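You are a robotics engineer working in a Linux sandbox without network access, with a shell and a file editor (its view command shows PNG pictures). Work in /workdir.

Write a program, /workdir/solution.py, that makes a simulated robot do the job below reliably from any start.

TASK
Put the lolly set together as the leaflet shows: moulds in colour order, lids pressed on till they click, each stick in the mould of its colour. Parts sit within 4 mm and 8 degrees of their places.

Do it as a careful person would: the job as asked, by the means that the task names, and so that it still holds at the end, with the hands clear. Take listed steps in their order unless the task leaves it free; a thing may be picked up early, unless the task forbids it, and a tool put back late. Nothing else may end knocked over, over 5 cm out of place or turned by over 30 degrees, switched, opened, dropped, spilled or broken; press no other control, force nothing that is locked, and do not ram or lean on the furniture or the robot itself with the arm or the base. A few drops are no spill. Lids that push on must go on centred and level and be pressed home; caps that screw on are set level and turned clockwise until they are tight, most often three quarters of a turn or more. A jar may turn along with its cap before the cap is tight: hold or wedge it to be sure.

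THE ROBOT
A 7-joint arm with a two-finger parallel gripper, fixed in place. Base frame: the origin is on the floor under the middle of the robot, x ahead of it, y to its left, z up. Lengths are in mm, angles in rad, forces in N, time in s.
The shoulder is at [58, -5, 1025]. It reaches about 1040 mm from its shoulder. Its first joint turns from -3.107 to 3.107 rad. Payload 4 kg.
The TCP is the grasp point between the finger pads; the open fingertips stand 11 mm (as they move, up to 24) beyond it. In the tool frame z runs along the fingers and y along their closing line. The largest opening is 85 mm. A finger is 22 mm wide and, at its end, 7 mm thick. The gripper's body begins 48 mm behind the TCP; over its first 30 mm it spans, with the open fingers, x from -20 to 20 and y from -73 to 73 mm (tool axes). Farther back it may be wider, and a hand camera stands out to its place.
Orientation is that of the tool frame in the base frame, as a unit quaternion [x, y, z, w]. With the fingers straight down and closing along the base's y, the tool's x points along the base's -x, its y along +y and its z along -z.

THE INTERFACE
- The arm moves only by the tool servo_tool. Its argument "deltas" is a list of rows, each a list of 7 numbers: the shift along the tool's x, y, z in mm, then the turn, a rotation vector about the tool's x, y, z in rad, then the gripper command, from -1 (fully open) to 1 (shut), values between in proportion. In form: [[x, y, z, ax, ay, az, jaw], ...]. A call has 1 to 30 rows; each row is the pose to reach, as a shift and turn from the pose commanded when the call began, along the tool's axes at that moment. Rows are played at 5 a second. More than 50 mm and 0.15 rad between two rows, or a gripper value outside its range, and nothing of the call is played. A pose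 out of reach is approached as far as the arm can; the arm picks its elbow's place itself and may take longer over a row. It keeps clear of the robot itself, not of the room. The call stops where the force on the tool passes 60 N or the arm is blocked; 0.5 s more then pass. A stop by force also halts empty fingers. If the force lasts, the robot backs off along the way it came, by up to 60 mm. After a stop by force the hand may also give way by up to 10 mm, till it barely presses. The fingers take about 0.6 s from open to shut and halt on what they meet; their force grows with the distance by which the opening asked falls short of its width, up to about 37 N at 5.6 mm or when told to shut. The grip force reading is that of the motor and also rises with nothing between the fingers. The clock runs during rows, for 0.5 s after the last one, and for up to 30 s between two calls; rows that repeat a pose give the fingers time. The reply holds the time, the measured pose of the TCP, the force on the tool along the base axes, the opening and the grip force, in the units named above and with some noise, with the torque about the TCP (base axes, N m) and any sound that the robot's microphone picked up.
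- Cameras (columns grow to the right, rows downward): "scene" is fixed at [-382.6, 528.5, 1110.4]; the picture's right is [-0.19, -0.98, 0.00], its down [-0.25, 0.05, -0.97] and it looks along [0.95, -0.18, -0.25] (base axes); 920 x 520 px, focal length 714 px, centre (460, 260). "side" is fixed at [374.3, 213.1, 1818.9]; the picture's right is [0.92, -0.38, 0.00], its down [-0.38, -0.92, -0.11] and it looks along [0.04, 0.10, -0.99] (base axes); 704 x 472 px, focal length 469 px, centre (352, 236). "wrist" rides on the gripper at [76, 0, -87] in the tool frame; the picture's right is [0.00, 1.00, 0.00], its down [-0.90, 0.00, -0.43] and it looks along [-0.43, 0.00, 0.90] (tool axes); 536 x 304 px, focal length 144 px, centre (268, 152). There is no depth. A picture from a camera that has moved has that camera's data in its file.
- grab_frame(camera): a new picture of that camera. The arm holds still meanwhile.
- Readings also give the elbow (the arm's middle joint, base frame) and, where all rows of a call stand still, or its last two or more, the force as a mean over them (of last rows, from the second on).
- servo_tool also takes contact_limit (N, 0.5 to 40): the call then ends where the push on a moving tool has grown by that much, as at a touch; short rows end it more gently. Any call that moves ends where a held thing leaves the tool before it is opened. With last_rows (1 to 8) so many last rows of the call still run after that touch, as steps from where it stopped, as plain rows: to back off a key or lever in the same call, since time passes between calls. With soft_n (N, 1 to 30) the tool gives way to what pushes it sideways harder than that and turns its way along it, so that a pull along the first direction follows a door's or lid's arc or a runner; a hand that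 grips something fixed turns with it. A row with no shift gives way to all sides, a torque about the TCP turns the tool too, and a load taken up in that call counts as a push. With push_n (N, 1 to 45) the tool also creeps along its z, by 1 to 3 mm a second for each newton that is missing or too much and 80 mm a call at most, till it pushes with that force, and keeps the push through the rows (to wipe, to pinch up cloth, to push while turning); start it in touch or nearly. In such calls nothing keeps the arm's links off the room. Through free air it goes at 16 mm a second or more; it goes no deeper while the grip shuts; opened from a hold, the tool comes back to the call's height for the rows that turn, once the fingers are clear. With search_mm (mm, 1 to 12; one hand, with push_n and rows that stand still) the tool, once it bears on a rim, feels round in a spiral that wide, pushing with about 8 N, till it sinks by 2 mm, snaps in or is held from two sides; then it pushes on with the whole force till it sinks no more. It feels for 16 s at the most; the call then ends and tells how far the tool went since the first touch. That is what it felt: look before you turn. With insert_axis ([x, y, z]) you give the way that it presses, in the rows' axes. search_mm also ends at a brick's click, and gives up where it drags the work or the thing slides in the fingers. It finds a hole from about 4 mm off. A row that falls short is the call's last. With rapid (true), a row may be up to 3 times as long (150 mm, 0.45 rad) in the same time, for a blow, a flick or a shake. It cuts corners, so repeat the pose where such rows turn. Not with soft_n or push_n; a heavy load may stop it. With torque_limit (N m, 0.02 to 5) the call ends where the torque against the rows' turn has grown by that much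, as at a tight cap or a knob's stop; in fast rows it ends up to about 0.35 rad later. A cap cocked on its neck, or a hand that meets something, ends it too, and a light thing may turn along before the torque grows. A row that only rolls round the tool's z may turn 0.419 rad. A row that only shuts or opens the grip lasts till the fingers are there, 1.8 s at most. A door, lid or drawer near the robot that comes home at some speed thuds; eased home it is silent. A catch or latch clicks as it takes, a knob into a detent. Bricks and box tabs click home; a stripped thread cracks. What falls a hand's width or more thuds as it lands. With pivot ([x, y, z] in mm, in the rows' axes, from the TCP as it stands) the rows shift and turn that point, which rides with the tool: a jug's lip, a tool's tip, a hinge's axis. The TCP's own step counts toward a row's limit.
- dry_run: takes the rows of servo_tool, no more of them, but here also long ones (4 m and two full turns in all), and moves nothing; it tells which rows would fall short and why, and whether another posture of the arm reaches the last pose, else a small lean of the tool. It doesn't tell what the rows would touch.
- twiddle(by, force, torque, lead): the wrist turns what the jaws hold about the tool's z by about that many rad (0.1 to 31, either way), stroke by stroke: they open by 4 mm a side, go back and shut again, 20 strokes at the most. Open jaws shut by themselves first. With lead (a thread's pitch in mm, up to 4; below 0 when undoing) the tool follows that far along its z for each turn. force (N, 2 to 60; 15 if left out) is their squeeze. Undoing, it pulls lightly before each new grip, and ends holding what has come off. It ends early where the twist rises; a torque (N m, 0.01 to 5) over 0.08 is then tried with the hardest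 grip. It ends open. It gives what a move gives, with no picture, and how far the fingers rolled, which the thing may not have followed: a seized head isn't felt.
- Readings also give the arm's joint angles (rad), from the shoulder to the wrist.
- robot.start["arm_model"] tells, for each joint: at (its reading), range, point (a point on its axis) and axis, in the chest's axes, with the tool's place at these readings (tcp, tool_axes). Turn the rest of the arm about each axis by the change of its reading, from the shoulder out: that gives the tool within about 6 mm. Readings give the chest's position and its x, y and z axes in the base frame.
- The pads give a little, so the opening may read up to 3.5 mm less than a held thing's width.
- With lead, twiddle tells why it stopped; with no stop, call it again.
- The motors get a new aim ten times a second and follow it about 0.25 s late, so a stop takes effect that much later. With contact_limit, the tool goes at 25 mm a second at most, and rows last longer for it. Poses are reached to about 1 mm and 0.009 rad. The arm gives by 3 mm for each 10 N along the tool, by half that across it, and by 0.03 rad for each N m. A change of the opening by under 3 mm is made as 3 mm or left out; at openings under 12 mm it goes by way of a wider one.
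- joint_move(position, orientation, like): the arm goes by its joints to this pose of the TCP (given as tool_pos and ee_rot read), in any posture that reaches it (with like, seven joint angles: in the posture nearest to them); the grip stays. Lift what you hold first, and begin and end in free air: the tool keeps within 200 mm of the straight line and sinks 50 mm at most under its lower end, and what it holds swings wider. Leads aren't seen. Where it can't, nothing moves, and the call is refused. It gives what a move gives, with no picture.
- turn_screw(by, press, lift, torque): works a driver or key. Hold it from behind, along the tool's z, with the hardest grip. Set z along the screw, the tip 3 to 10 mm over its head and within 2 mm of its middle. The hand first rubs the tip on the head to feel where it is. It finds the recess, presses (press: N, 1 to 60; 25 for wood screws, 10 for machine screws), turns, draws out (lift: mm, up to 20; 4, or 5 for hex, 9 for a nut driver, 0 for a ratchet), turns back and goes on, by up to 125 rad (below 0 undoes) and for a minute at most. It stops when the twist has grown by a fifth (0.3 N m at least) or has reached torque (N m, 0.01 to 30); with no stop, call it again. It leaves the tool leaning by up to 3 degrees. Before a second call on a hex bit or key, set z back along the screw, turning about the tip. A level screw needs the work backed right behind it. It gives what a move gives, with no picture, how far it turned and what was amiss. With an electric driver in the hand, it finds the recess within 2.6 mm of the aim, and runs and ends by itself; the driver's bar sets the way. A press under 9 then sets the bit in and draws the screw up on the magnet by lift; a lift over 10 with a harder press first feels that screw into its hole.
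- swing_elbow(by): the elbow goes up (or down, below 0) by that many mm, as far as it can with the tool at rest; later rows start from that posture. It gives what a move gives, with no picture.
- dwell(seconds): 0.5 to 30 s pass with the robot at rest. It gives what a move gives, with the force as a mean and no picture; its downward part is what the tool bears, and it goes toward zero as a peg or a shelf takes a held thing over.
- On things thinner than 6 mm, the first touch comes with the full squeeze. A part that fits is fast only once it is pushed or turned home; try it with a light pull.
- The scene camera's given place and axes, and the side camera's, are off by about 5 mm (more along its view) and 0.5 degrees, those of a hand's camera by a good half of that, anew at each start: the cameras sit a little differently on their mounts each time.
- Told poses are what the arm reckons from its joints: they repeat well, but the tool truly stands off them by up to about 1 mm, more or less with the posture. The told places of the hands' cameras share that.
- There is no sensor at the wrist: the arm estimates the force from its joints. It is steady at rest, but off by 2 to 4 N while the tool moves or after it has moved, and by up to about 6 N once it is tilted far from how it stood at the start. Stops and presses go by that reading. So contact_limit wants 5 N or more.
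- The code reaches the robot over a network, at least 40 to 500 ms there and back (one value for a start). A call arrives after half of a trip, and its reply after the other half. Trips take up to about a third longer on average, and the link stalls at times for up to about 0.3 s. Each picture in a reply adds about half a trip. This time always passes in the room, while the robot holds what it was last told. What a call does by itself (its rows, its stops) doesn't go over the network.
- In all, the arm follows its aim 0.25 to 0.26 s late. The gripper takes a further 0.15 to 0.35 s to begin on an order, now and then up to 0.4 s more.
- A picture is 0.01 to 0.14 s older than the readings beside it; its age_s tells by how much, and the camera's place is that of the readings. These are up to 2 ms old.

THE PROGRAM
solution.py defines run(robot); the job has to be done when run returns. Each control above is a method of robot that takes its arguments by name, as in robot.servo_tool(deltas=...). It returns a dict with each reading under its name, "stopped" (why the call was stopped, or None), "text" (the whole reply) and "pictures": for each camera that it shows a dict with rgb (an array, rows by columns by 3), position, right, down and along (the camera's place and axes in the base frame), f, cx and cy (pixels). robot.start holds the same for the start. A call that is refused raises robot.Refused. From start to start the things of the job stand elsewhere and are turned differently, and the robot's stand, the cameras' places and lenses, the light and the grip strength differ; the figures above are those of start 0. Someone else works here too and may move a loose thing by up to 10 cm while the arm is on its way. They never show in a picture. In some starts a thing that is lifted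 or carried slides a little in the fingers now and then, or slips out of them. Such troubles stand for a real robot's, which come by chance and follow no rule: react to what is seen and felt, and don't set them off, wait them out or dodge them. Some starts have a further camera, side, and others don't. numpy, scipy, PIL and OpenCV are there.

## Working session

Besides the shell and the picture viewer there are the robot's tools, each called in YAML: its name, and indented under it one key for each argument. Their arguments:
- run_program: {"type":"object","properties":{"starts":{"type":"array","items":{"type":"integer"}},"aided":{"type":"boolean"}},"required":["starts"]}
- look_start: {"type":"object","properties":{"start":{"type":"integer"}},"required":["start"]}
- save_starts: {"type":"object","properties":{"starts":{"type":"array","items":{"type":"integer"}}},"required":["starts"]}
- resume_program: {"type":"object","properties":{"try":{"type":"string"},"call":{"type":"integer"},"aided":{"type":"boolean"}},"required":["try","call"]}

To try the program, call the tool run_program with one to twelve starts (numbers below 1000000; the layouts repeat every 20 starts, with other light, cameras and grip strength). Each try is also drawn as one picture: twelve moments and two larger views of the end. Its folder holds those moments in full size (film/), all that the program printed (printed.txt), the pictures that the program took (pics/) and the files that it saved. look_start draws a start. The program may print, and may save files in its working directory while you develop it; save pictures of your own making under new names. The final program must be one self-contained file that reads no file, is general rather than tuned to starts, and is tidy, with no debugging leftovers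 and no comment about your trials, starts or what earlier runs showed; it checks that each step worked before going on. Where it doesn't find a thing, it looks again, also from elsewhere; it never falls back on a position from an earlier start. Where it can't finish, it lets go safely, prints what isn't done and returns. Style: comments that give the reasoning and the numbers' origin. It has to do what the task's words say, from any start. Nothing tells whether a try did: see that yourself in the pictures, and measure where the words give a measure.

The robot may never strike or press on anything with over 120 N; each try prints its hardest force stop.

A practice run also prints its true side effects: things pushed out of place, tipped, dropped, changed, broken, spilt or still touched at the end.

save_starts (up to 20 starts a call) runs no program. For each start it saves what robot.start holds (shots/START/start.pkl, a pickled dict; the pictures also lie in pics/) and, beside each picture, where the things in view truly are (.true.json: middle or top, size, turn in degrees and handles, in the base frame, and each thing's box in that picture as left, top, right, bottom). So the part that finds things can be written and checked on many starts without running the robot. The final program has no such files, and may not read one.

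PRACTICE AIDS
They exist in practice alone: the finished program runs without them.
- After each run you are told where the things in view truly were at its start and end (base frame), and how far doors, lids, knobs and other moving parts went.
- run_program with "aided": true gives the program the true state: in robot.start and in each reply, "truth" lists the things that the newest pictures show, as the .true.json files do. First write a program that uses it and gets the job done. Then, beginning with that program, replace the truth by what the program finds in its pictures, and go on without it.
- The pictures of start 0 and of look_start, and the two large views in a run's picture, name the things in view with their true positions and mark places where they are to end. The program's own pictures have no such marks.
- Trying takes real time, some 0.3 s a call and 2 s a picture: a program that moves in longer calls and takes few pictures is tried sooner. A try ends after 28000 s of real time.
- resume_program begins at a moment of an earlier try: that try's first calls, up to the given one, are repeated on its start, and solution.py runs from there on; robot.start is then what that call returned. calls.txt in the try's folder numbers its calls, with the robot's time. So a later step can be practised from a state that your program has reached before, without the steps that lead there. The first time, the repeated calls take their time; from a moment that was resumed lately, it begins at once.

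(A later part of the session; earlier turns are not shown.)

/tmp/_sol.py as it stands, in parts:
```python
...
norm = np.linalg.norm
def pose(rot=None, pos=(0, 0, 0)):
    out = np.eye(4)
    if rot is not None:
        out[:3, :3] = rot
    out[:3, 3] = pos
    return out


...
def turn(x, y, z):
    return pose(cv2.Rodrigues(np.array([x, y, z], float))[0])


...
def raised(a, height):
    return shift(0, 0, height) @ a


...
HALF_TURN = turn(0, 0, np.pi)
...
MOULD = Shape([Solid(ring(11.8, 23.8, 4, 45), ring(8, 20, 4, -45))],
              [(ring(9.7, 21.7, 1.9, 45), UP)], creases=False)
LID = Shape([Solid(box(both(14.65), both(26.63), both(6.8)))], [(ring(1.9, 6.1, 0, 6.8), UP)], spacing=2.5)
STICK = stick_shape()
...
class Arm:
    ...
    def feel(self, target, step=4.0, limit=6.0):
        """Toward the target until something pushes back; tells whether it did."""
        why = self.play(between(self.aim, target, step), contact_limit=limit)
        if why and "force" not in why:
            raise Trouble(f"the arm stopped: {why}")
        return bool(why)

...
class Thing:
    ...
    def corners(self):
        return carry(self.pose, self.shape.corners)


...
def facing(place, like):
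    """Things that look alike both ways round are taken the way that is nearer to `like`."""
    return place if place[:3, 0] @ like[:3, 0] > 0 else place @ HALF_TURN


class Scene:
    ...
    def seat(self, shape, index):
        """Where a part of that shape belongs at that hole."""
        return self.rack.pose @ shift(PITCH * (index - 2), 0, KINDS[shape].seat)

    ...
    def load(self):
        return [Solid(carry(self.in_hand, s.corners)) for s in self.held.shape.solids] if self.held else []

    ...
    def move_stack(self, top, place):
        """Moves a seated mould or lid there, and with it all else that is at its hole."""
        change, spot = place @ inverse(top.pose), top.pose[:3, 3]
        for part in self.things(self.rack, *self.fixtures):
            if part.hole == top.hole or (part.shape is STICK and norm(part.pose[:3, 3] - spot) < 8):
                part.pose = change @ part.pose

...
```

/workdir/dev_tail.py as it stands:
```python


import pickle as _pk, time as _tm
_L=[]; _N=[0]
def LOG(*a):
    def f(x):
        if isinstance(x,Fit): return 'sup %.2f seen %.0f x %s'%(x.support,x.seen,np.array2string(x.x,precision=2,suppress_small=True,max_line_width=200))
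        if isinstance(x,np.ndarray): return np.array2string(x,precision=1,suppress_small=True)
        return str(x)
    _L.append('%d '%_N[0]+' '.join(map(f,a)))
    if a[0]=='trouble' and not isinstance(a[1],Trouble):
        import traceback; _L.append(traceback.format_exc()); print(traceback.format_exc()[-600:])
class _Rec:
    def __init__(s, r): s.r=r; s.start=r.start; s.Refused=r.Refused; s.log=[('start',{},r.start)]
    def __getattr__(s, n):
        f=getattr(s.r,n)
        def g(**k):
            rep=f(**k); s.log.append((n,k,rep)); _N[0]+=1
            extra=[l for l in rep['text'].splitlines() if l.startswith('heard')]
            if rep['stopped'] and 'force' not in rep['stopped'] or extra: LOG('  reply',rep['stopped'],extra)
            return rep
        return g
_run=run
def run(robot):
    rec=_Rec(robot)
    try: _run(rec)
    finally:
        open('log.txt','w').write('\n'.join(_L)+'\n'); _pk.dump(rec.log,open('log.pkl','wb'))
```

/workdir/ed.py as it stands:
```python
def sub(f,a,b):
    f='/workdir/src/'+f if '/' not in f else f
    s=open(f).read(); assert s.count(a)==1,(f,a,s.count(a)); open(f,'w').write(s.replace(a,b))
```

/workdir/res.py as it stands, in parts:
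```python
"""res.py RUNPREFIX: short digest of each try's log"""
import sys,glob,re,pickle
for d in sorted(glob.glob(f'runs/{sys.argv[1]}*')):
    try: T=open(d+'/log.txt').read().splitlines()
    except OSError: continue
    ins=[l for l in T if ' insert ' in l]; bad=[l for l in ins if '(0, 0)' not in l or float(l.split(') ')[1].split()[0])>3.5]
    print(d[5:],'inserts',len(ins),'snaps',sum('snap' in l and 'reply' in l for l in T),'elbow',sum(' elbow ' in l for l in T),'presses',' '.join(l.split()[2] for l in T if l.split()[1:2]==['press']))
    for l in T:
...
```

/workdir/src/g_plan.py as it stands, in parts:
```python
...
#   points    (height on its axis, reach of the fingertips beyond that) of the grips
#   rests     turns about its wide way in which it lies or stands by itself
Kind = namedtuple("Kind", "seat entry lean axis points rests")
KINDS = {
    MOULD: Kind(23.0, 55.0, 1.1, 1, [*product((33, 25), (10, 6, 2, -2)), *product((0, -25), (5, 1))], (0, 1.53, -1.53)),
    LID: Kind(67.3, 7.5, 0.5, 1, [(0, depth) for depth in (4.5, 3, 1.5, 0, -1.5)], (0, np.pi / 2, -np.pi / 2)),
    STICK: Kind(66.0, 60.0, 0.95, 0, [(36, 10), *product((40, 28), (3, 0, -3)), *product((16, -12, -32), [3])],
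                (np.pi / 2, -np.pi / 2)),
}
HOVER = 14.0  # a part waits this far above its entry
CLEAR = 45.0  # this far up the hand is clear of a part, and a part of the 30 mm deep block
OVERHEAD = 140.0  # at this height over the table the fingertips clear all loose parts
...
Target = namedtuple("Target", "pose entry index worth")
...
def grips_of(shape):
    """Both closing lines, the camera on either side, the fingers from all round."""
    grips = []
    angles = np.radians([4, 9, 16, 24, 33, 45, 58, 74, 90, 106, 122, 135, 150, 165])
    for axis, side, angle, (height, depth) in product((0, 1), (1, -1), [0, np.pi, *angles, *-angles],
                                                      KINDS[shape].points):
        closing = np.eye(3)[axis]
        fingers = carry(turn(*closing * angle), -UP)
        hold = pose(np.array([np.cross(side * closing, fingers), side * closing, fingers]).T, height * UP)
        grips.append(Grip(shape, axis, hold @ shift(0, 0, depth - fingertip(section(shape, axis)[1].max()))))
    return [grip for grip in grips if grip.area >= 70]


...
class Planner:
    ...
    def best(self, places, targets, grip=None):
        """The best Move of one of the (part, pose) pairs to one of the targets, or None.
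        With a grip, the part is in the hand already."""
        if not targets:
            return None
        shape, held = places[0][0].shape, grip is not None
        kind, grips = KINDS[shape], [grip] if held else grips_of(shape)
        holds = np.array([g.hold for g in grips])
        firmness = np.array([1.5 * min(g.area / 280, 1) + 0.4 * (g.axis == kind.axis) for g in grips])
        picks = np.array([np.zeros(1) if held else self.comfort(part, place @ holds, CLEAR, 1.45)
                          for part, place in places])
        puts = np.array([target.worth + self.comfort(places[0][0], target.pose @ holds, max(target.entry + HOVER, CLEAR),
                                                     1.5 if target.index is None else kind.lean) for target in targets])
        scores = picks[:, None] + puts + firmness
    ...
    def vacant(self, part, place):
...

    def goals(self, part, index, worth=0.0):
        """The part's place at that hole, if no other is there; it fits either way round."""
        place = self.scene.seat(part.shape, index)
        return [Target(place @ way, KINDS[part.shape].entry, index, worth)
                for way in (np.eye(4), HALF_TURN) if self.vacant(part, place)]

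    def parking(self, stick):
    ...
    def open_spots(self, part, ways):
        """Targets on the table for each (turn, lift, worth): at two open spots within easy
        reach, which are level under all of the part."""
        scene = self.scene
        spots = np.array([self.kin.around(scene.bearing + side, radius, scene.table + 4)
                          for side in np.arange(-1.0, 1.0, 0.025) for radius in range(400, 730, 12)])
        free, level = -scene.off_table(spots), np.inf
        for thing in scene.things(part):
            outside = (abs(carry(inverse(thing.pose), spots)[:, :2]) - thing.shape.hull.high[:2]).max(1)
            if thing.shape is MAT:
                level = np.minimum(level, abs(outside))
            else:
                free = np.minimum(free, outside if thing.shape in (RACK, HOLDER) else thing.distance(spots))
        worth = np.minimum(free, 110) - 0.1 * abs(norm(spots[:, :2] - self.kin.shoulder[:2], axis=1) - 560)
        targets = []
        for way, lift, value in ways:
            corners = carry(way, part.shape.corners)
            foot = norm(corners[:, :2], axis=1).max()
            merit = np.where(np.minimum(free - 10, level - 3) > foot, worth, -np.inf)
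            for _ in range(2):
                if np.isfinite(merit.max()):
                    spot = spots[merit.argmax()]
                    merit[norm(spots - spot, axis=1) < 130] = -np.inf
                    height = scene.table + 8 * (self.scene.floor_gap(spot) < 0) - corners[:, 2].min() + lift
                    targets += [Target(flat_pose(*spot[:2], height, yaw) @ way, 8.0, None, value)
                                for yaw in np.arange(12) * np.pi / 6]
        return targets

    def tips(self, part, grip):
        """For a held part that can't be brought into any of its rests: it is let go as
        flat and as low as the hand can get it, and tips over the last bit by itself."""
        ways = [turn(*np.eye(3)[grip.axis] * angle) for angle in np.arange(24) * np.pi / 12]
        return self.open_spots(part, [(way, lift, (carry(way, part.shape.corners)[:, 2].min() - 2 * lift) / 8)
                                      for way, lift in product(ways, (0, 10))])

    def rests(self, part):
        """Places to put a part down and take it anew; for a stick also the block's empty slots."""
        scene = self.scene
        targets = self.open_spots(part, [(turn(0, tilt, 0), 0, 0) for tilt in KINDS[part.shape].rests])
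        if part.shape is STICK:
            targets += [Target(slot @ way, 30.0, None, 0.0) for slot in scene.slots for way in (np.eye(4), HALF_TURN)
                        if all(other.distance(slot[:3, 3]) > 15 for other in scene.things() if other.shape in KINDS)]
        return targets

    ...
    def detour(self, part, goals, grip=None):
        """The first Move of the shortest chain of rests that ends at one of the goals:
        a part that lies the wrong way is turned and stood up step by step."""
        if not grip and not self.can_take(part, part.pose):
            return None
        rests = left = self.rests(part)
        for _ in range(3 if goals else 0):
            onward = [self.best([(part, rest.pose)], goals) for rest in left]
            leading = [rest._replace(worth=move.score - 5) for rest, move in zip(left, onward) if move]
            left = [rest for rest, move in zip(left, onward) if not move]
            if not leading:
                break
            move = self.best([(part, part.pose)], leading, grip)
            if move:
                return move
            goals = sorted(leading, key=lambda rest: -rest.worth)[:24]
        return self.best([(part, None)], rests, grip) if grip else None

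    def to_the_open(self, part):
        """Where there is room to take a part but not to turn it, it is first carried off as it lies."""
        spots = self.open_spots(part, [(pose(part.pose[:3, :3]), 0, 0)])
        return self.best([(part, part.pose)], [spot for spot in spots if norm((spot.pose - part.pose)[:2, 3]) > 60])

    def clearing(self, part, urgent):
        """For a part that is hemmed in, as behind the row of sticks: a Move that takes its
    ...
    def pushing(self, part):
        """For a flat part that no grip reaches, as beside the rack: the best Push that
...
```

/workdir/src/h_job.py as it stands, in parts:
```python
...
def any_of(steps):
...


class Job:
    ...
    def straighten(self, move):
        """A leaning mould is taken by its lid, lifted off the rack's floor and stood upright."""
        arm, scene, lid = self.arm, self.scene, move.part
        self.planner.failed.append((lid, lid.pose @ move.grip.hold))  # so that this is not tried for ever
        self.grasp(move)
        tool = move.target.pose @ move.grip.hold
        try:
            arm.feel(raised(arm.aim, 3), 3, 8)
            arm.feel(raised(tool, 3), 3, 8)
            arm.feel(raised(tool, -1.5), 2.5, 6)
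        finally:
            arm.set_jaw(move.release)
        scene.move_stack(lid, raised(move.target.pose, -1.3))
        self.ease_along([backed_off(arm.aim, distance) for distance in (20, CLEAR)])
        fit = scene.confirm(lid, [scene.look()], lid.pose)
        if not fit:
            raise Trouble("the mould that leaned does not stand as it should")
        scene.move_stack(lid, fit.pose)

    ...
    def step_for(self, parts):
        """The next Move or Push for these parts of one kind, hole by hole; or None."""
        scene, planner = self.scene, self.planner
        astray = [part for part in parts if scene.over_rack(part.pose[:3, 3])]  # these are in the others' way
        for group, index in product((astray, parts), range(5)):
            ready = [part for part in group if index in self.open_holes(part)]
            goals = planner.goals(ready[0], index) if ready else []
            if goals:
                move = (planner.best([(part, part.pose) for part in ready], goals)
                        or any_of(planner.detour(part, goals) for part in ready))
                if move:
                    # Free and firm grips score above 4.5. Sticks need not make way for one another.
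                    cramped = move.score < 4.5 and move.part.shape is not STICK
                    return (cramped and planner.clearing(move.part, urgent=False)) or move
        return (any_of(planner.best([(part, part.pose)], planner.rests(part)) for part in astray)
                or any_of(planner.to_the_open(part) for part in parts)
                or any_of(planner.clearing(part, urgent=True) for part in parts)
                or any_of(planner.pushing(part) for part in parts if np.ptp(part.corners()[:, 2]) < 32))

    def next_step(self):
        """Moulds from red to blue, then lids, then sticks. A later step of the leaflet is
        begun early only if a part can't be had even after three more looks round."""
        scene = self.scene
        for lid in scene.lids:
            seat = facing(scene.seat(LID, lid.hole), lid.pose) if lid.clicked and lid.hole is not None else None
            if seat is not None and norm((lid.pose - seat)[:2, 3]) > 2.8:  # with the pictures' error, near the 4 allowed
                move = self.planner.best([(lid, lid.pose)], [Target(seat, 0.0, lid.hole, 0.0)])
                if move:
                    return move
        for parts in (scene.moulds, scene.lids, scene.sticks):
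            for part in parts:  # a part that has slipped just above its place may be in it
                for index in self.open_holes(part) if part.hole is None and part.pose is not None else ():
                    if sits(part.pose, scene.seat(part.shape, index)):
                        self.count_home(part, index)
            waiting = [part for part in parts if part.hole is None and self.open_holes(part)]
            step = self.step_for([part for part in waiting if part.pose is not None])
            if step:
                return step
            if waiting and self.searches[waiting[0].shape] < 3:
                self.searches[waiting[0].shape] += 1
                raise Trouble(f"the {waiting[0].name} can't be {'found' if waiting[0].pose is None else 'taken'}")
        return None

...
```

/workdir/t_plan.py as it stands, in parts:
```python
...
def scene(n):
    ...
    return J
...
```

```bash
cd /workdir && python - <<'E'
from ed import sub
sub('g_plan.py','''    def to_the_open(self, part):
        """Where there is room to take a part but not to turn it, it is first carried off as it lies."""
        spots = self.open_spots(part, [(pose(part.pose[:3, :3]), 0, 0)])
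        return self.best([(part, part.pose)], [spot for spot in spots if norm((spot.pose - part.pose)[:2, 3]) > 60])

''','')
sub('h_job.py','''                or any_of(planner.to_the_open(part) for part in parts)
''','')
sub('g_plan.py','''#   rests     turns about its wide way in which it lies or stands by itself''','''#   rests     turns about its x and y in which it lies or stands by itself''')
sub('g_plan.py','''    MOULD: Kind(23.0, 55.0, 1.1, 1, [*product((33, 25), (10, 6, 2, -2)), *product((0, -25), (5, 1))], (0, 1.53, -1.53)),
    LID: Kind(67.3, 7.5, 0.5, 1, [(0, depth) for depth in (4.5, 3, 1.5, 0, -1.5)], (0, np.pi / 2, -np.pi / 2)),
    STICK: Kind(66.0, 60.0, 0.95, 0, [(36, 10), *product((40, 28), (3, 0, -3)), *product((16, -12, -32), [3])],
                (np.pi / 2, -np.pi / 2)),
''','''    MOULD: Kind(23.0, 55.0, 1.1, 1, [*product((33, 25), (10, 6, 2, -2)), *product((0, -25), (5, 1))],
                [(0, 0), (0, 1.53), (1.53, 0), (0, np.pi)]),
    LID: Kind(67.3, 7.5, 0.5, 1, [(0, depth) for depth in (4.5, 3, 1.5, 0, -1.5)],
              [(0, 0), (0, np.pi / 2), (0, np.pi)]),
    STICK: Kind(66.0, 60.0, 0.95, 0, [(36, 10), *product((40, 28), (3, 0, -3)), *product((16, -12, -32), [3])],
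                [(0, np.pi / 2)]),
''')
sub('g_plan.py','[4, 9, 16, 24, 33, 45, 58, 74, 90, 106, 122, 135, 150, 165]','[4, 9, 16, 24, 32, 38, 45, 52, 58, 74, 90, 106, 122, 129, 135, 142, 150, 165]')
sub('g_plan.py','''        With a grip, the part is in the hand already."""
        if not targets:
            return None
''','''        With a grip, the part is in the hand already. It is the same either way round."""
        if not targets:
            return None
        targets = targets + [target._replace(pose=target.pose @ HALF_TURN) for target in targets]
''')
sub('g_plan.py','''        """The part's place at that hole, if no other is there; it fits either way round."""
        place = self.scene.seat(part.shape, index)
        return [Target(place @ way, KINDS[part.shape].entry, index, worth)
                for way in (np.eye(4), HALF_TURN) if self.vacant(part, place)]
''','''        """A list with the part's place at that hole, or an empty one if another is there."""
        place = self.scene.seat(part.shape, index)
        return [Target(place, KINDS[part.shape].entry, index, worth)] if self.vacant(part, place) else []
''')
sub('g_plan.py','''        """Targets on the table for each (turn, lift, worth): at two open spots within easy
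        reach, which are level under all of the part."""''','''        """Targets on the table for each (turn, lift, worth): at a few open spots which are
        level under all of the part. Far ones are for a hand that leans outward."""''')
sub('g_plan.py','range(400, 730, 12)','range(400, 830, 12)')
sub('g_plan.py','''        worth = np.minimum(free, 110) - 0.1 * abs(norm(spots[:, :2] - self.kin.shoulder[:2], axis=1) - 560)
''','''        radii = norm(spots[:, :2] - self.kin.shoulder[:2], axis=1)
''')
sub('g_plan.py','''            merit = np.where(np.minimum(free - 10, level - 3) > foot, worth, -np.inf)
            for _ in range(2):
                if np.isfinite(merit.max()):
                    spot = spots[merit.argmax()]
                    merit[norm(spots - spot, axis=1) < 130] = -np.inf
''','''            merit = np.where(np.minimum(free - 10, level - 3) > foot, np.minimum(free, 110), -np.inf)
            for radius in (560, 740, 560, 740):
                if np.isfinite(merit.max()):
                    spot = spots[np.argmax(merit - 0.2 * abs(radii - radius))]
                    merit[norm(spots - spot, axis=1) < 100] = -np.inf
''')
sub('g_plan.py','''                                for yaw in np.arange(12) * np.pi / 6]''','''                                for yaw in np.arange(6 if abs(way[2, 2]) > 0.99 else 12) * np.pi / 6]''')
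sub('g_plan.py','''for angle in np.arange(24) * np.pi / 12]''','''for angle in np.arange(13) * np.pi / 12]''')
sub('g_plan.py','''        targets = self.open_spots(part, [(turn(0, tilt, 0), 0, 0) for tilt in KINDS[part.shape].rests])
        if part.shape is STICK:
            targets += [Target(slot @ way, 30.0, None, 0.0) for slot in scene.slots for way in (np.eye(4), HALF_TURN)
''','''        ways = [turn(*tilt, 0) for tilt in KINDS[part.shape].rests]
        targets = self.open_spots(part, [(way, 0, 0) for way in ways if way[2, 2] > min(part.pose[2, 2], 0) - 0.5])
        if part.shape is STICK:
            targets += [Target(slot, 30.0, None, 0.0) for slot in scene.slots
''')
sub('g_plan.py','for _ in range(3 if goals else 0):','for _ in range(4 if goals else 0):')
sub('g_plan.py','''            goals = sorted(leading, key=lambda rest: -rest.worth)[:24]''','''            goals = sorted(leading, key=lambda rest: -rest.worth)[:30]''')
sub('h_job.py','''                or any_of(planner.pushing(part) for part in parts if np.ptp(part.corners()[:, 2]) < 32))''','''                or any_of(planner.pushing(part) for part in parts if np.ptp(part.corners()[:, 2]) < 32))''')
sub('h_job.py','''            seat = facing(scene.seat(LID, lid.hole), lid.pose) if lid.clicked and lid.hole is not None else None
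            if seat is not None and norm((lid.pose - seat)[:2, 3]) > 2.8:  # with the pictures' error, near the 4 allowed
                move = self.planner.best([(lid, lid.pose)], [Target(seat, 0.0, lid.hole, 0.0)])
                if move:
                    return move
''','''            seat = scene.seat(LID, lid.hole) if lid.clicked and lid.hole is not None else None
            if seat is not None and norm((lid.pose - seat)[:2, 3]) > 2.8:  # with the pictures' error, near the 4 allowed
                move = self.planner.best([(lid, lid.pose)], [Target(seat, 0.0, lid.hole, 0.0)])
                if move:
                    return move
''')
sub('h_job.py','''        tool = move.target.pose @ move.grip.hold
        try:
            arm.feel(raised(arm.aim, 3), 3, 8)''','''        seat = facing(move.target.pose, lid.pose)
        tool = seat @ move.grip.hold
        try:
            arm.feel(raised(arm.aim, 3), 3, 8)''')
sub('h_job.py','''scene.move_stack(lid, raised(move.target.pose, -1.3))''','''scene.move_stack(lid, raised(seat, -1.3))''')
E
timeout 570 python t_drop.py -1 6 9 16 19 23 40 42 43 | cut -c1-300
```

```text
6 L6 lid t180 r452 rack 27:... [Ly15>15 to None t180 s3.7 g8] [Ly45>45 to None t90 s3.9 g8] [Ly0>0 to None t90 s5.2 g8] [Ly45>45 to None t0 s4.4 g8]...... left 0 worst 16s
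9 L9 lid t180 r570 lid 49:. Lx4>4(s3.7 g8 a248) Lx4>4(s3.5 g6 a212) [Ly30>60 to None t90 s3.1 g8] [Ly0>0 to None t90 s4.9 g8] [Ly58>32 to None t0 s4.2 g8]...... left 0 worst 11s
16 L16 lid t180 r534 block 49:. [Lx15>15 to None t180 s2.3 g8] [Ly45>45 to None t90 s3.0 g8] [Ly0>0 to None t90 s4.4 g8] [Ly45>45 to None t0 s3.6 g8]...... left 0 worst 13s
19 L19 lid t180 r627 block 11: [S2x0>0 to 0 t0 s5.8 g8] [S1x16>16 to 2 t0 s3.5 g8] [S3x9>9 to 1 t0 s4.2 g8] Ly24>24(s3.1 g8 a128) PUSH15(l30 g5.2) PUSH15(l0 g12.0) <SLOW> left 6 worst 53s
23 L3 red mould t88 r376 yellow mould 46: [M0x2>2 to None t88 s4.2 g8] M0x43>45(s3.9 g8 a312).............. left 0 worst 3s
40 L0 lid t180 r580 rack 62: [Ly0>0 to None t180 s2.9 g8] [Ly45>45 to None t90 s2.2 g8] [Ly45>45 to None t0 s4.0 g8]. [S2x4>4 to 1 t0 s5.2 g8] Ly16>16(s3.7 g5 a180)..... left 0 worst 13s
42 L2 orange mould t88 r514 rack 12: [M1x2>2 to None t88 s1.2 g4] [M1x30>30 to None t88 s2.1 g8] M1x36>52(s2.7 g8 a324)....... Lx9>9(s3.7 g8 a204)..... left 0 worst 27s
43 L3 lid t180 r496 lid 63:.. [Ly30>60 to None t90 s2.0 g4] [Ly0>0 to None t90 s4.7 g8] [Ly45>45 to None t0 s4.3 g8]...... left 0 worst 12s
```

```bash
cd /workdir && python - <<'E'
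from ed import sub
sub('g_plan.py','for _ in range(4 if goals else 0):','while goals:')
E
sed -i 's/T0>150/T0>250/' t_plan.py; cat src/*.py dev_tail.py > solution.py; timeout 500 python t_plan.py 0 6 7 10 13 16 17 19 | cut -c1-250; (timeout 7000 python t_drop.py 19 160 > v/drop.txt 2>&1 &)
```

```text
0:......... [S2x4>4 to 1 t0 s5.2 g8] Ly16>16(s3.7 g5 a180)..... left 0 worst 1s
6:.. [M2y10>2 to None t88 s5.7 g8] [M2y36>52 to None t0 s5.2 g8]............. left 0 worst 26s
7:.. [M2y29>58 to None t0 s3.2 g5]............. left 0 worst 4s
10:.. [M2y3>2 to None t88 s5.8 g8] [M2y36>52 to None t0 s5.1 g8]....... [S1x4>4 to 0 t0 s5.6 g8] [S3x0>0 to 2 t0 s5.8 g8]...... left 0 worst 31s
13:......... [S1x16>16 to 2 t0 s5.2 g8] [S3x9>9 to 0 t0 s5.5 g8] [Ly26>45 to None t90 s0.9 g4] [Ly16>16 to None t90 s3.7 g8] [Ly45>45 to None t0 s3.6 g8]...... left 0 worst 9s
16:.. [M2y3>2 to None t88 s5.9 g8] [M2y43>45 to None t0 s5.2 g8]............. left 0 worst 29s
17:.. [M2y19>18 to None t88 s5.4 g8] [M2y43>45 to None t0 s5.2 g8]....... Ly35>24(s3.9 g8 a188)..... left 0 worst 27s
19:.. [M2y3>2 to None t88 s5.9 g8] [M2y43>45 to None t0 s5.2 g8]..... Ly9>9(s4.1 g5 a212). [S1x16>16 to 2 t0 s5.0 g8] [S3x9>9 to 0 t0 s5.2 g8] Ly24>24(s4.2 g8 a188)..... left 0 worst 28s
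```

run_program:
  starts: [30,22,31,32,35,38]
  aided: true

```text
start 30: the program ran to its end; ended at 774 s after 446 calls; force stops 0; side effects: none; picture: runs/020_start30/film.png
truly, at the start (base frame, mm): lolly rack middle [470.0, 305.0, 773.0], turned -150.0 degrees; red lolly mould middle [216.0, 614.0, 793.0], turned -43.0 degrees; red lolly stick middle [644.0, 188.0, 800.0], turned -45.0 degrees; orange lolly mould middle [173.0, 431.0, 793.0], turned -43.0 degrees; orange lolly stick middle [743.0, 88.0, 800.0], turned -45.0 degrees; yellow lolly mould middle [413.0, 461.0, 751.0], turned 130.0 degrees; yellow lolly stick middle [610.0, 221.0, 800.0], turned -45.0 degrees; green lolly mould middle [301.0, 576.0, 793.0], turned -44.0 degrees; green lolly stick middle [711.0, 120.0, 800.0], turned -45.0 degrees; blue lolly mould middle [118.0, 545.0, 793.0], turned 164.0 degrees; blue lolly stick middle [677.0, 155.0, 800.0], turned -45.0 degrees; drip lid middle [518.0, 129.0, 755.0], turned -7.0 degrees; drip lid middle [614.0, 129.0, 755.0], turned -144.0 degrees; drip lid middle [570.0, 11.0, 755.0], turned -22.0 degrees; drip lid middle [616.0, -45.0, 755.0], turned -103.0 degrees; drip lid middle [773.0, 114.0, 755.0], turned -135.0 degrees
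truly, at the end (base frame, mm): lolly rack middle [470.0, 305.0, 773.0], turned -150.0 degrees; red lolly mould middle [560.0, 357.0, 796.0], turned -150.0 degrees; red lolly stick middle [560.0, 356.0, 839.0], turned 30.0 degrees; orange lolly mould middle [514.0, 330.0, 796.0], turned -150.0 degrees; orange lolly stick middle [515.0, 331.0, 839.0], turned 30.0 degrees; yellow lolly mould middle [469.0, 304.0, 796.0], turned 30.0 degrees; yellow lolly stick middle [469.0, 304.0, 839.0], turned 31.0 degrees; green lolly mould middle [425.0, 279.0, 796.0], turned -150.0 degrees; green lolly stick middle [425.0, 279.0, 839.0], turned 31.0 degrees; blue lolly mould middle [380.0, 253.0, 796.0], turned 30.0 degrees; blue lolly stick middle [380.0, 252.0, 839.0], turned 30.0 degrees; drip lid middle [560.0, 357.0, 839.0], turned 30.0 degrees; drip lid middle [425.0, 279.0, 839.0], turned -150.0 degrees; drip lid middle [515.0, 330.0, 839.0], turned 30.0 degrees; drip lid middle [469.0, 304.0, 839.0], turned -150.0 degrees; drip lid middle [380.0, 253.0, 839.0], turned -150.0 degrees
Looking again: the arm stopped on its way: stopped in row 5: the held thing left the tool; the commanded pose is now the measured one.
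The green stick has slipped out of the fingers.
The lolly set is put together.

start 22: the program ran to its end; ended at 630 s after 334 calls; force stops 0; side effects: none; picture: runs/020_start22/film.png
truly, at the start (base frame, mm): lolly rack middle [452.0, 347.0, 773.0], turned -171.0 degrees; red lolly mould middle [213.0, 658.0, 793.0], turned -87.0 degrees; red lolly stick middle [645.0, 193.0, 800.0], turned -47.0 degrees; orange lolly mould middle [94.0, 559.0, 793.0], turned -122.0 degrees; orange lolly stick middle [740.0, 90.0, 800.0], turned -47.0 degrees; yellow lolly mould middle [354.0, 515.0, 793.0], turned 164.0 degrees; yellow lolly stick middle [613.0, 228.0, 800.0], turned -47.0 degrees; green lolly mould middle [296.0, 585.0, 793.0], turned 88.0 degrees; green lolly stick middle [710.0, 123.0, 800.0], turned -47.0 degrees; blue lolly mould middle [180.0, 463.0, 793.0], turned 66.0 degrees; blue lolly stick middle [677.0, 159.0, 800.0], turned -47.0 degrees; drip lid middle [536.0, 175.0, 755.0], turned -41.0 degrees; drip lid middle [614.0, 147.0, 755.0], turned -68.0 degrees; drip lid middle [635.0, 71.0, 755.0], turned -21.0 degrees; drip lid middle [544.0, 18.0, 755.0], turned -73.0 degrees; drip lid middle [620.0, -38.0, 755.0], turned -153.0 degrees
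truly, at the end (base frame, mm): lolly rack middle [452.0, 347.0, 773.0], turned -171.0 degrees; red lolly mould middle [555.0, 362.0, 796.0], turned -171.0 degrees; red lolly stick middle [555.0, 362.0, 839.0], turned 9.0 degrees; orange lolly mould middle [502.0, 355.0, 796.0], turned -172.0 degrees; orange lolly stick middle [503.0, 356.0, 839.0], turned 8.0 degrees; yellow lolly mould middle [451.0, 347.0, 796.0], turned -171.0 degrees; yellow lolly stick middle [451.0, 347.0, 839.0], turned 8.0 degrees; green lolly mould middle [401.0, 339.0, 796.0], turned 8.0 degrees; green lolly stick middle [400.0, 340.0, 839.0], turned 8.0 degrees; blue lolly mould middle [348.0, 330.0, 796.0], turned 9.0 degrees; blue lolly stick middle [349.0, 330.0, 839.0], turned 9.0 degrees; drip lid middle [401.0, 339.0, 839.0], turned 8.0 degrees; drip lid middle [348.0, 330.0, 839.0], turned 9.0 degrees; drip lid middle [555.0, 362.0, 839.0], turned 9.0 degrees; drip lid middle [451.0, 347.0, 839.0], turned 8.0 degrees; drip lid middle [502.0, 355.0, 839.0], turned -171.0 degrees
The lolly set is put together.

start 31: the program ran to its end; ended at 568 s after 353 calls; force stops 0; side effects: none; picture: runs/020_start31/film.png
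truly, at the start (base frame, mm): lolly rack middle [388.0, 317.0, 773.0], turned 180.0 degrees; red lolly mould middle [134.0, 645.0, 785.0], turned 138.0 degrees; red lolly stick middle [638.0, 194.0, 800.0], turned -51.0 degrees; orange lolly mould middle [149.0, 491.0, 793.0], turned -51.0 degrees; orange lolly stick middle [727.0, 85.0, 800.0], turned -51.0 degrees; yellow lolly mould middle [366.0, 531.0, 793.0], turned 171.0 degrees; yellow lolly stick middle [608.0, 231.0, 800.0], turned -51.0 degrees; green lolly mould middle [325.0, 583.0, 793.0], turned 120.0 degrees; green lolly stick middle [698.0, 120.0, 800.0], turned -51.0 degrees; blue lolly mould middle [184.0, 431.0, 793.0], turned 10.0 degrees; blue lolly stick middle [667.0, 158.0, 800.0], turned -51.0 degrees; drip lid middle [523.0, 160.0, 755.0], turned -51.0 degrees; drip lid middle [633.0, 83.0, 755.0], turned -19.0 degrees; drip lid middle [574.0, 21.0, 755.0], turned -172.0 degrees; drip lid middle [515.0, 62.0, 755.0], turned -57.0 degrees; drip lid middle [658.0, -20.0, 753.0], turned -34.0 degrees
truly, at the end (base frame, mm): lolly rack middle [388.0, 317.0, 773.0], turned 180.0 degrees; red lolly mould middle [493.0, 317.0, 796.0], turned 0.0 degrees; red lolly stick middle [493.0, 317.0, 839.0], turned 0.0 degrees; orange lolly mould middle [440.0, 317.0, 796.0], turned 180.0 degrees; orange lolly stick middle [441.0, 317.0, 839.0], turned 0.0 degrees; yellow lolly mould middle [387.0, 317.0, 796.0], turned 180.0 degrees; yellow lolly stick middle [387.0, 317.0, 839.0], turned -1.0 degrees; green lolly mould middle [337.0, 318.0, 796.0], turned 0.0 degrees; green lolly stick middle [337.0, 317.0, 839.0], turned 0.0 degrees; blue lolly mould middle [283.0, 317.0, 796.0], turned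 0.0 degrees; blue lolly stick middle [283.0, 317.0, 839.0], turned 0.0 degrees; drip lid middle [387.0, 317.0, 839.0], turned -1.0 degrees; drip lid middle [283.0, 317.0, 839.0], turned 180.0 degrees; drip lid middle [493.0, 317.0, 839.0], turned 180.0 degrees; drip lid middle [440.0, 317.0, 839.0], turned -1.0 degrees; drip lid middle [337.0, 318.0, 839.0], turned 0.0 degrees
The lolly set is put together.

start 32: the program ran to its end; ended at 600 s after 363 calls; force stops 0; side effects: none; picture: runs/020_start32/film.png
truly, at the start (base frame, mm): lolly rack middle [326.0, 408.0, 773.0], turned 50.0 degrees; red lolly mould middle [164.0, 508.0, 793.0], turned 43.0 degrees; red lolly stick middle [577.0, 259.0, 800.0], turned -47.0 degrees; orange lolly mould middle [96.0, 552.0, 793.0], turned 14.0 degrees; orange lolly stick middle [673.0, 156.0, 800.0], turned -47.0 degrees; yellow lolly mould middle [280.0, 583.0, 793.0], turned 147.0 degrees; yellow lolly stick middle [545.0, 293.0, 800.0], turned -47.0 degrees; green lolly mould middle [125.0, 739.0, 793.0], turned -110.0 degrees; green lolly stick middle [642.0, 189.0, 800.0], turned -47.0 degrees; blue lolly mould middle [210.0, 682.0, 793.0], turned 28.0 degrees; blue lolly stick middle [609.0, 225.0, 800.0], turned -47.0 degrees; drip lid middle [429.0, 234.0, 754.0], turned -102.0 degrees; drip lid middle [719.0, 177.0, 755.0], turned -164.0 degrees; drip lid middle [469.0, 112.0, 755.0], turned 130.0 degrees; drip lid middle [528.0, 33.0, 755.0], turned -33.0 degrees; drip lid middle [560.0, 105.0, 755.0], turned -145.0 degrees
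truly, at the end (base frame, mm): lolly rack middle [326.0, 408.0, 773.0], turned 50.0 degrees; red lolly mould middle [259.0, 329.0, 796.0], turned 50.0 degrees; red lolly stick middle [260.0, 329.0, 839.0], turned 49.0 degrees; orange lolly mould middle [293.0, 367.0, 796.0], turned 50.0 degrees; orange lolly stick middle [293.0, 367.0, 839.0], turned 50.0 degrees; yellow lolly mould middle [326.0, 407.0, 796.0], turned 50.0 degrees; yellow lolly stick middle [327.0, 408.0, 839.0], turned 50.0 degrees; green lolly mould middle [360.0, 447.0, 796.0], turned -130.0 degrees; green lolly stick middle [360.0, 447.0, 839.0], turned 51.0 degrees; blue lolly mould middle [393.0, 486.0, 796.0], turned 50.0 degrees; blue lolly stick middle [393.0, 488.0, 839.0], turned 50.0 degrees; drip lid middle [293.0, 367.0, 839.0], turned -130.0 degrees; drip lid middle [393.0, 487.0, 839.0], turned -130.0 degrees; drip lid middle [259.0, 329.0, 839.0], turned -130.0 degrees; drip lid middle [360.0, 447.0, 839.0], turned 50.0 degrees; drip lid middle [327.0, 408.0, 839.0], turned -130.0 degrees
The lolly set is put together.

start 35: the program ran to its end; ended at 610 s after 340 calls; force stops 0; side effects: none; picture: runs/020_start35/film.png
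truly, at the start (base frame, mm): lolly rack middle [491.0, 386.0, 773.0], turned -124.0 degrees; red lolly mould middle [338.0, 636.0, 793.0], turned 54.0 degrees; red lolly stick middle [726.0, 280.0, 800.0], turned -51.0 degrees; orange lolly mould middle [123.0, 631.0, 785.0], turned -63.0 degrees; orange lolly stick middle [814.0, 170.0, 800.0], turned -51.0 degrees; yellow lolly mould middle [427.0, 566.0, 793.0], turned -35.0 degrees; yellow lolly stick middle [697.0, 317.0, 800.0], turned -51.0 degrees; green lolly mould middle [258.0, 478.0, 793.0], turned 71.0 degrees; green lolly stick middle [786.0, 206.0, 800.0], turned -51.0 degrees; blue lolly mould middle [187.0, 566.0, 793.0], turned -24.0 degrees; blue lolly stick middle [755.0, 244.0, 800.0], turned -51.0 degrees; drip lid middle [615.0, 265.0, 755.0], turned -69.0 degrees; drip lid middle [611.0, 108.0, 754.0], turned -44.0 degrees; drip lid middle [703.0, 38.0, 755.0], turned -176.0 degrees; drip lid middle [699.0, 138.0, 755.0], turned -51.0 degrees; drip lid middle [755.0, 87.0, 755.0], turned -80.0 degrees
truly, at the end (base frame, mm): lolly rack middle [491.0, 386.0, 773.0], turned -124.0 degrees; red lolly mould middle [549.0, 472.0, 796.0], turned 56.0 degrees; red lolly stick middle [549.0, 472.0, 839.0], turned -124.0 degrees; orange lolly mould middle [519.0, 428.0, 796.0], turned -124.0 degrees; orange lolly stick middle [519.0, 429.0, 839.0], turned -124.0 degrees; yellow lolly mould middle [491.0, 386.0, 796.0], turned -124.0 degrees; yellow lolly stick middle [490.0, 386.0, 839.0], turned -125.0 degrees; green lolly mould middle [463.0, 343.0, 796.0], turned 56.0 degrees; green lolly stick middle [463.0, 343.0, 839.0], turned -123.0 degrees; blue lolly mould middle [434.0, 298.0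, 796.0], turned -123.0 degrees; blue lolly stick middle [434.0, 299.0, 839.0], turned -124.0 degrees; drip lid middle [520.0, 428.0, 839.0], turned -124.0 degrees; drip lid middle [434.0, 298.0, 839.0], turned -123.0 degrees; drip lid middle [491.0, 386.0, 839.0], turned -124.0 degrees; drip lid middle [549.0, 472.0, 839.0], turned 56.0 degrees; drip lid middle [463.0, 343.0, 839.0], turned 56.0 degrees
The lolly set is put together.

start 38: the program ran to its end; ended at 640 s after 340 calls; force stops 0; side effects: none; picture: runs/020_start38/film.png
truly, at the start (base frame, mm): lolly rack middle [478.0, 231.0, 773.0], turned -80.0 degrees; red lolly mould middle [133.0, 505.0, 785.0], turned 139.0 degrees; red lolly stick middle [679.0, 91.0, 800.0], turned -44.0 degrees; orange lolly mould middle [143.0, 389.0, 793.0], turned -166.0 degrees; orange lolly stick middle [780.0, -8.0, 800.0], turned -44.0 degrees; yellow lolly mould middle [410.0, 418.0, 793.0], turned 111.0 degrees; yellow lolly stick middle [646.0, 124.0, 800.0], turned -44.0 degrees; green lolly mould middle [249.0, 349.0, 793.0], turned 172.0 degrees; green lolly stick middle [747.0, 24.0, 800.0], turned -44.0 degrees; blue lolly mould middle [320.0, 474.0, 793.0], turned 91.0 degrees; blue lolly stick middle [713.0, 58.0, 800.0], turned -44.0 degrees; drip lid middle [485.0, -7.0, 753.0], turned -109.0 degrees; drip lid middle [603.0, 12.0, 755.0], turned -44.0 degrees; drip lid middle [586.0, -82.0, 755.0], turned -10.0 degrees; drip lid middle [705.0, -17.0, 755.0], turned -148.0 degrees; drip lid middle [694.0, -134.0, 755.0], turned 2.0 degrees
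truly, at the end (base frame, mm): lolly rack middle [478.0, 231.0, 773.0], turned -80.0 degrees; red lolly mould middle [460.0, 332.0, 796.0], turned 99.0 degrees; red lolly stick middle [460.0, 332.0, 839.0], turned -81.0 degrees; orange lolly mould middle [470.0, 282.0, 796.0], turned -80.0 degrees; orange lolly stick middle [470.0, 282.0, 840.0], turned -81.0 degrees; yellow lolly mould middle [477.0, 230.0, 796.0], turned 100.0 degrees; yellow lolly stick middle [477.0, 230.0, 839.0], turned -81.0 degrees; green lolly mould middle [486.0, 179.0, 796.0], turned -81.0 degrees; green lolly stick middle [486.0, 179.0, 839.0], turned -81.0 degrees; blue lolly mould middle [495.0, 129.0, 796.0], turned 100.0 degrees; blue lolly stick middle [496.0, 129.0, 839.0], turned -81.0 degrees; drip lid middle [495.0, 129.0, 839.0], turned -81.0 degrees; drip lid middle [477.0, 230.0, 839.0], turned 99.0 degrees; drip lid middle [460.0, 332.0, 839.0], turned 99.0 degrees; drip lid middle [486.0, 179.0, 839.0], turned -81.0 degrees; drip lid middle [470.0, 282.0, 840.0], turned 100.0 degrees
The lolly set is put together.
```

```bash
cd /workdir; python res.py 020 | cut -c1-150; grep -h " lean " runs/020_start38/log.txt | cut -c1-90; python - <<'E'
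import pickle
L=pickle.load(open('/workdir/runs/020_start38/log.pkl','rb'))
print({tuple(t['centre']) for n,k,r in L[-25:] for t in r.get('truth') or [] if 'lid' in t['name']})
E
grep -c . v/drop.txt; grep -v "left 0" v/drop.txt | cut -c1-200
```

```text
020_start22 inserts 15 snaps 5 elbow 1 presses 14 24 14 14 24 14 14 24
020_start30 inserts 19 snaps 5 elbow 8 presses 14 14 24 14 24 14 24 14 24
    93 insert yellow mould (0, 0) 4.7 [-0.5  0.7  1.9] 5.0
    278   reply stopped in row 5: the held thing left the tool; the commanded pose is now the measured one []
    278 trouble the arm stopped on its way: stopped in row 5: the held thing left the tool; the commanded pose is now the measured one
020_start31 inserts 15 snaps 5 elbow 7 presses 14 14 24 14 24 14 14 24
020_start32 inserts 16 snaps 5 elbow 0 presses 14 24 25 14 14 24 14 24 25 14
020_start35 inserts 16 snaps 5 elbow 3 presses 14 24 25 14 14 14 14
    275 insert yellow stick (0, 0) 58.2 [0.5 0.8 3.2] 10.0
020_start38 inserts 15 snaps 5 elbow 4 presses 14 24 14 24 25 14 14 24 14 24
336 lean lid 0 [-0.7 -1.4 -1.1] 0.02 sup 0.74 seen 199 x [ 0.23 -0.7   0.2   0.02  0.01  0
336 lean lid 1 [ 0.8 -0.3  0.1] 0.0 sup 0.73 seen 190 x [ 0.19 -0.74  1.4   0.   -0.   -0.
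336 lean lid 2 [-0.9 -1.2 -1. ] 0.01 sup 0.73 seen 148 x [-0.42 -0.77  0.28 -0.01 -0.   -0
336 lean lid 3 [-0.9 -1.6 -0.9] 0.0 sup 0.81 seen 130 x [-0.64 -0.8   0.37  0.   -0.   -0.
336 lean lid 4 [-0.1 -0.5 -1. ] 0.01 sup 0.75 seen 96 x [-1.11 -0.93  0.29 -0.01 -0.    0.
{(495.0, 129.0, 839.0), (486.0, 179.0, 839.0), (477.0, 230.0, 839.0), (470.0, 282.0, 840.0), (460.0, 332.0, 839.0)}
141
53 L13 green stick t90 r611 rack 5:... <the green stick can't be taken> left 1 worst 0s
60 L0 yellow mould t88 r569 holder 2:.. <the yellow mould can't be taken> left 11 worst 0s
68 L8 lid t180 r671 lid 59:. [S1x16>16 to 0 t0 s5.1 g8] [S3x9>9 to 2 t0 s4.9 g8] Ly16>16(s3.0 g4 a216) PUSH45(l0 g12.0) PUSH45(l0 g12.0) PUSH45(l0 g12.0) PUSH45(l0 g12.0) PUSH45(l0 g12.0) PUSH45(l0 g1
137 L17 lid t180 r436 rack 16:. Ly35>24(s3.9 g8 a188) PUSH30(l24 g9.6) PUSH30(l9 g11.1) PUSH30(l9 g12.0) PUSH30(l9 g11.1) PUSH30(l9 g12.0) PUSH30(l9 g11.1) PUSH30(l9 g12.0) PUSH30(l9 g11.1) PUSH30(l9 
151 L11 red stick t90 r580 block 1:.... <the red stick can't be taken> left 1 worst 7s
```

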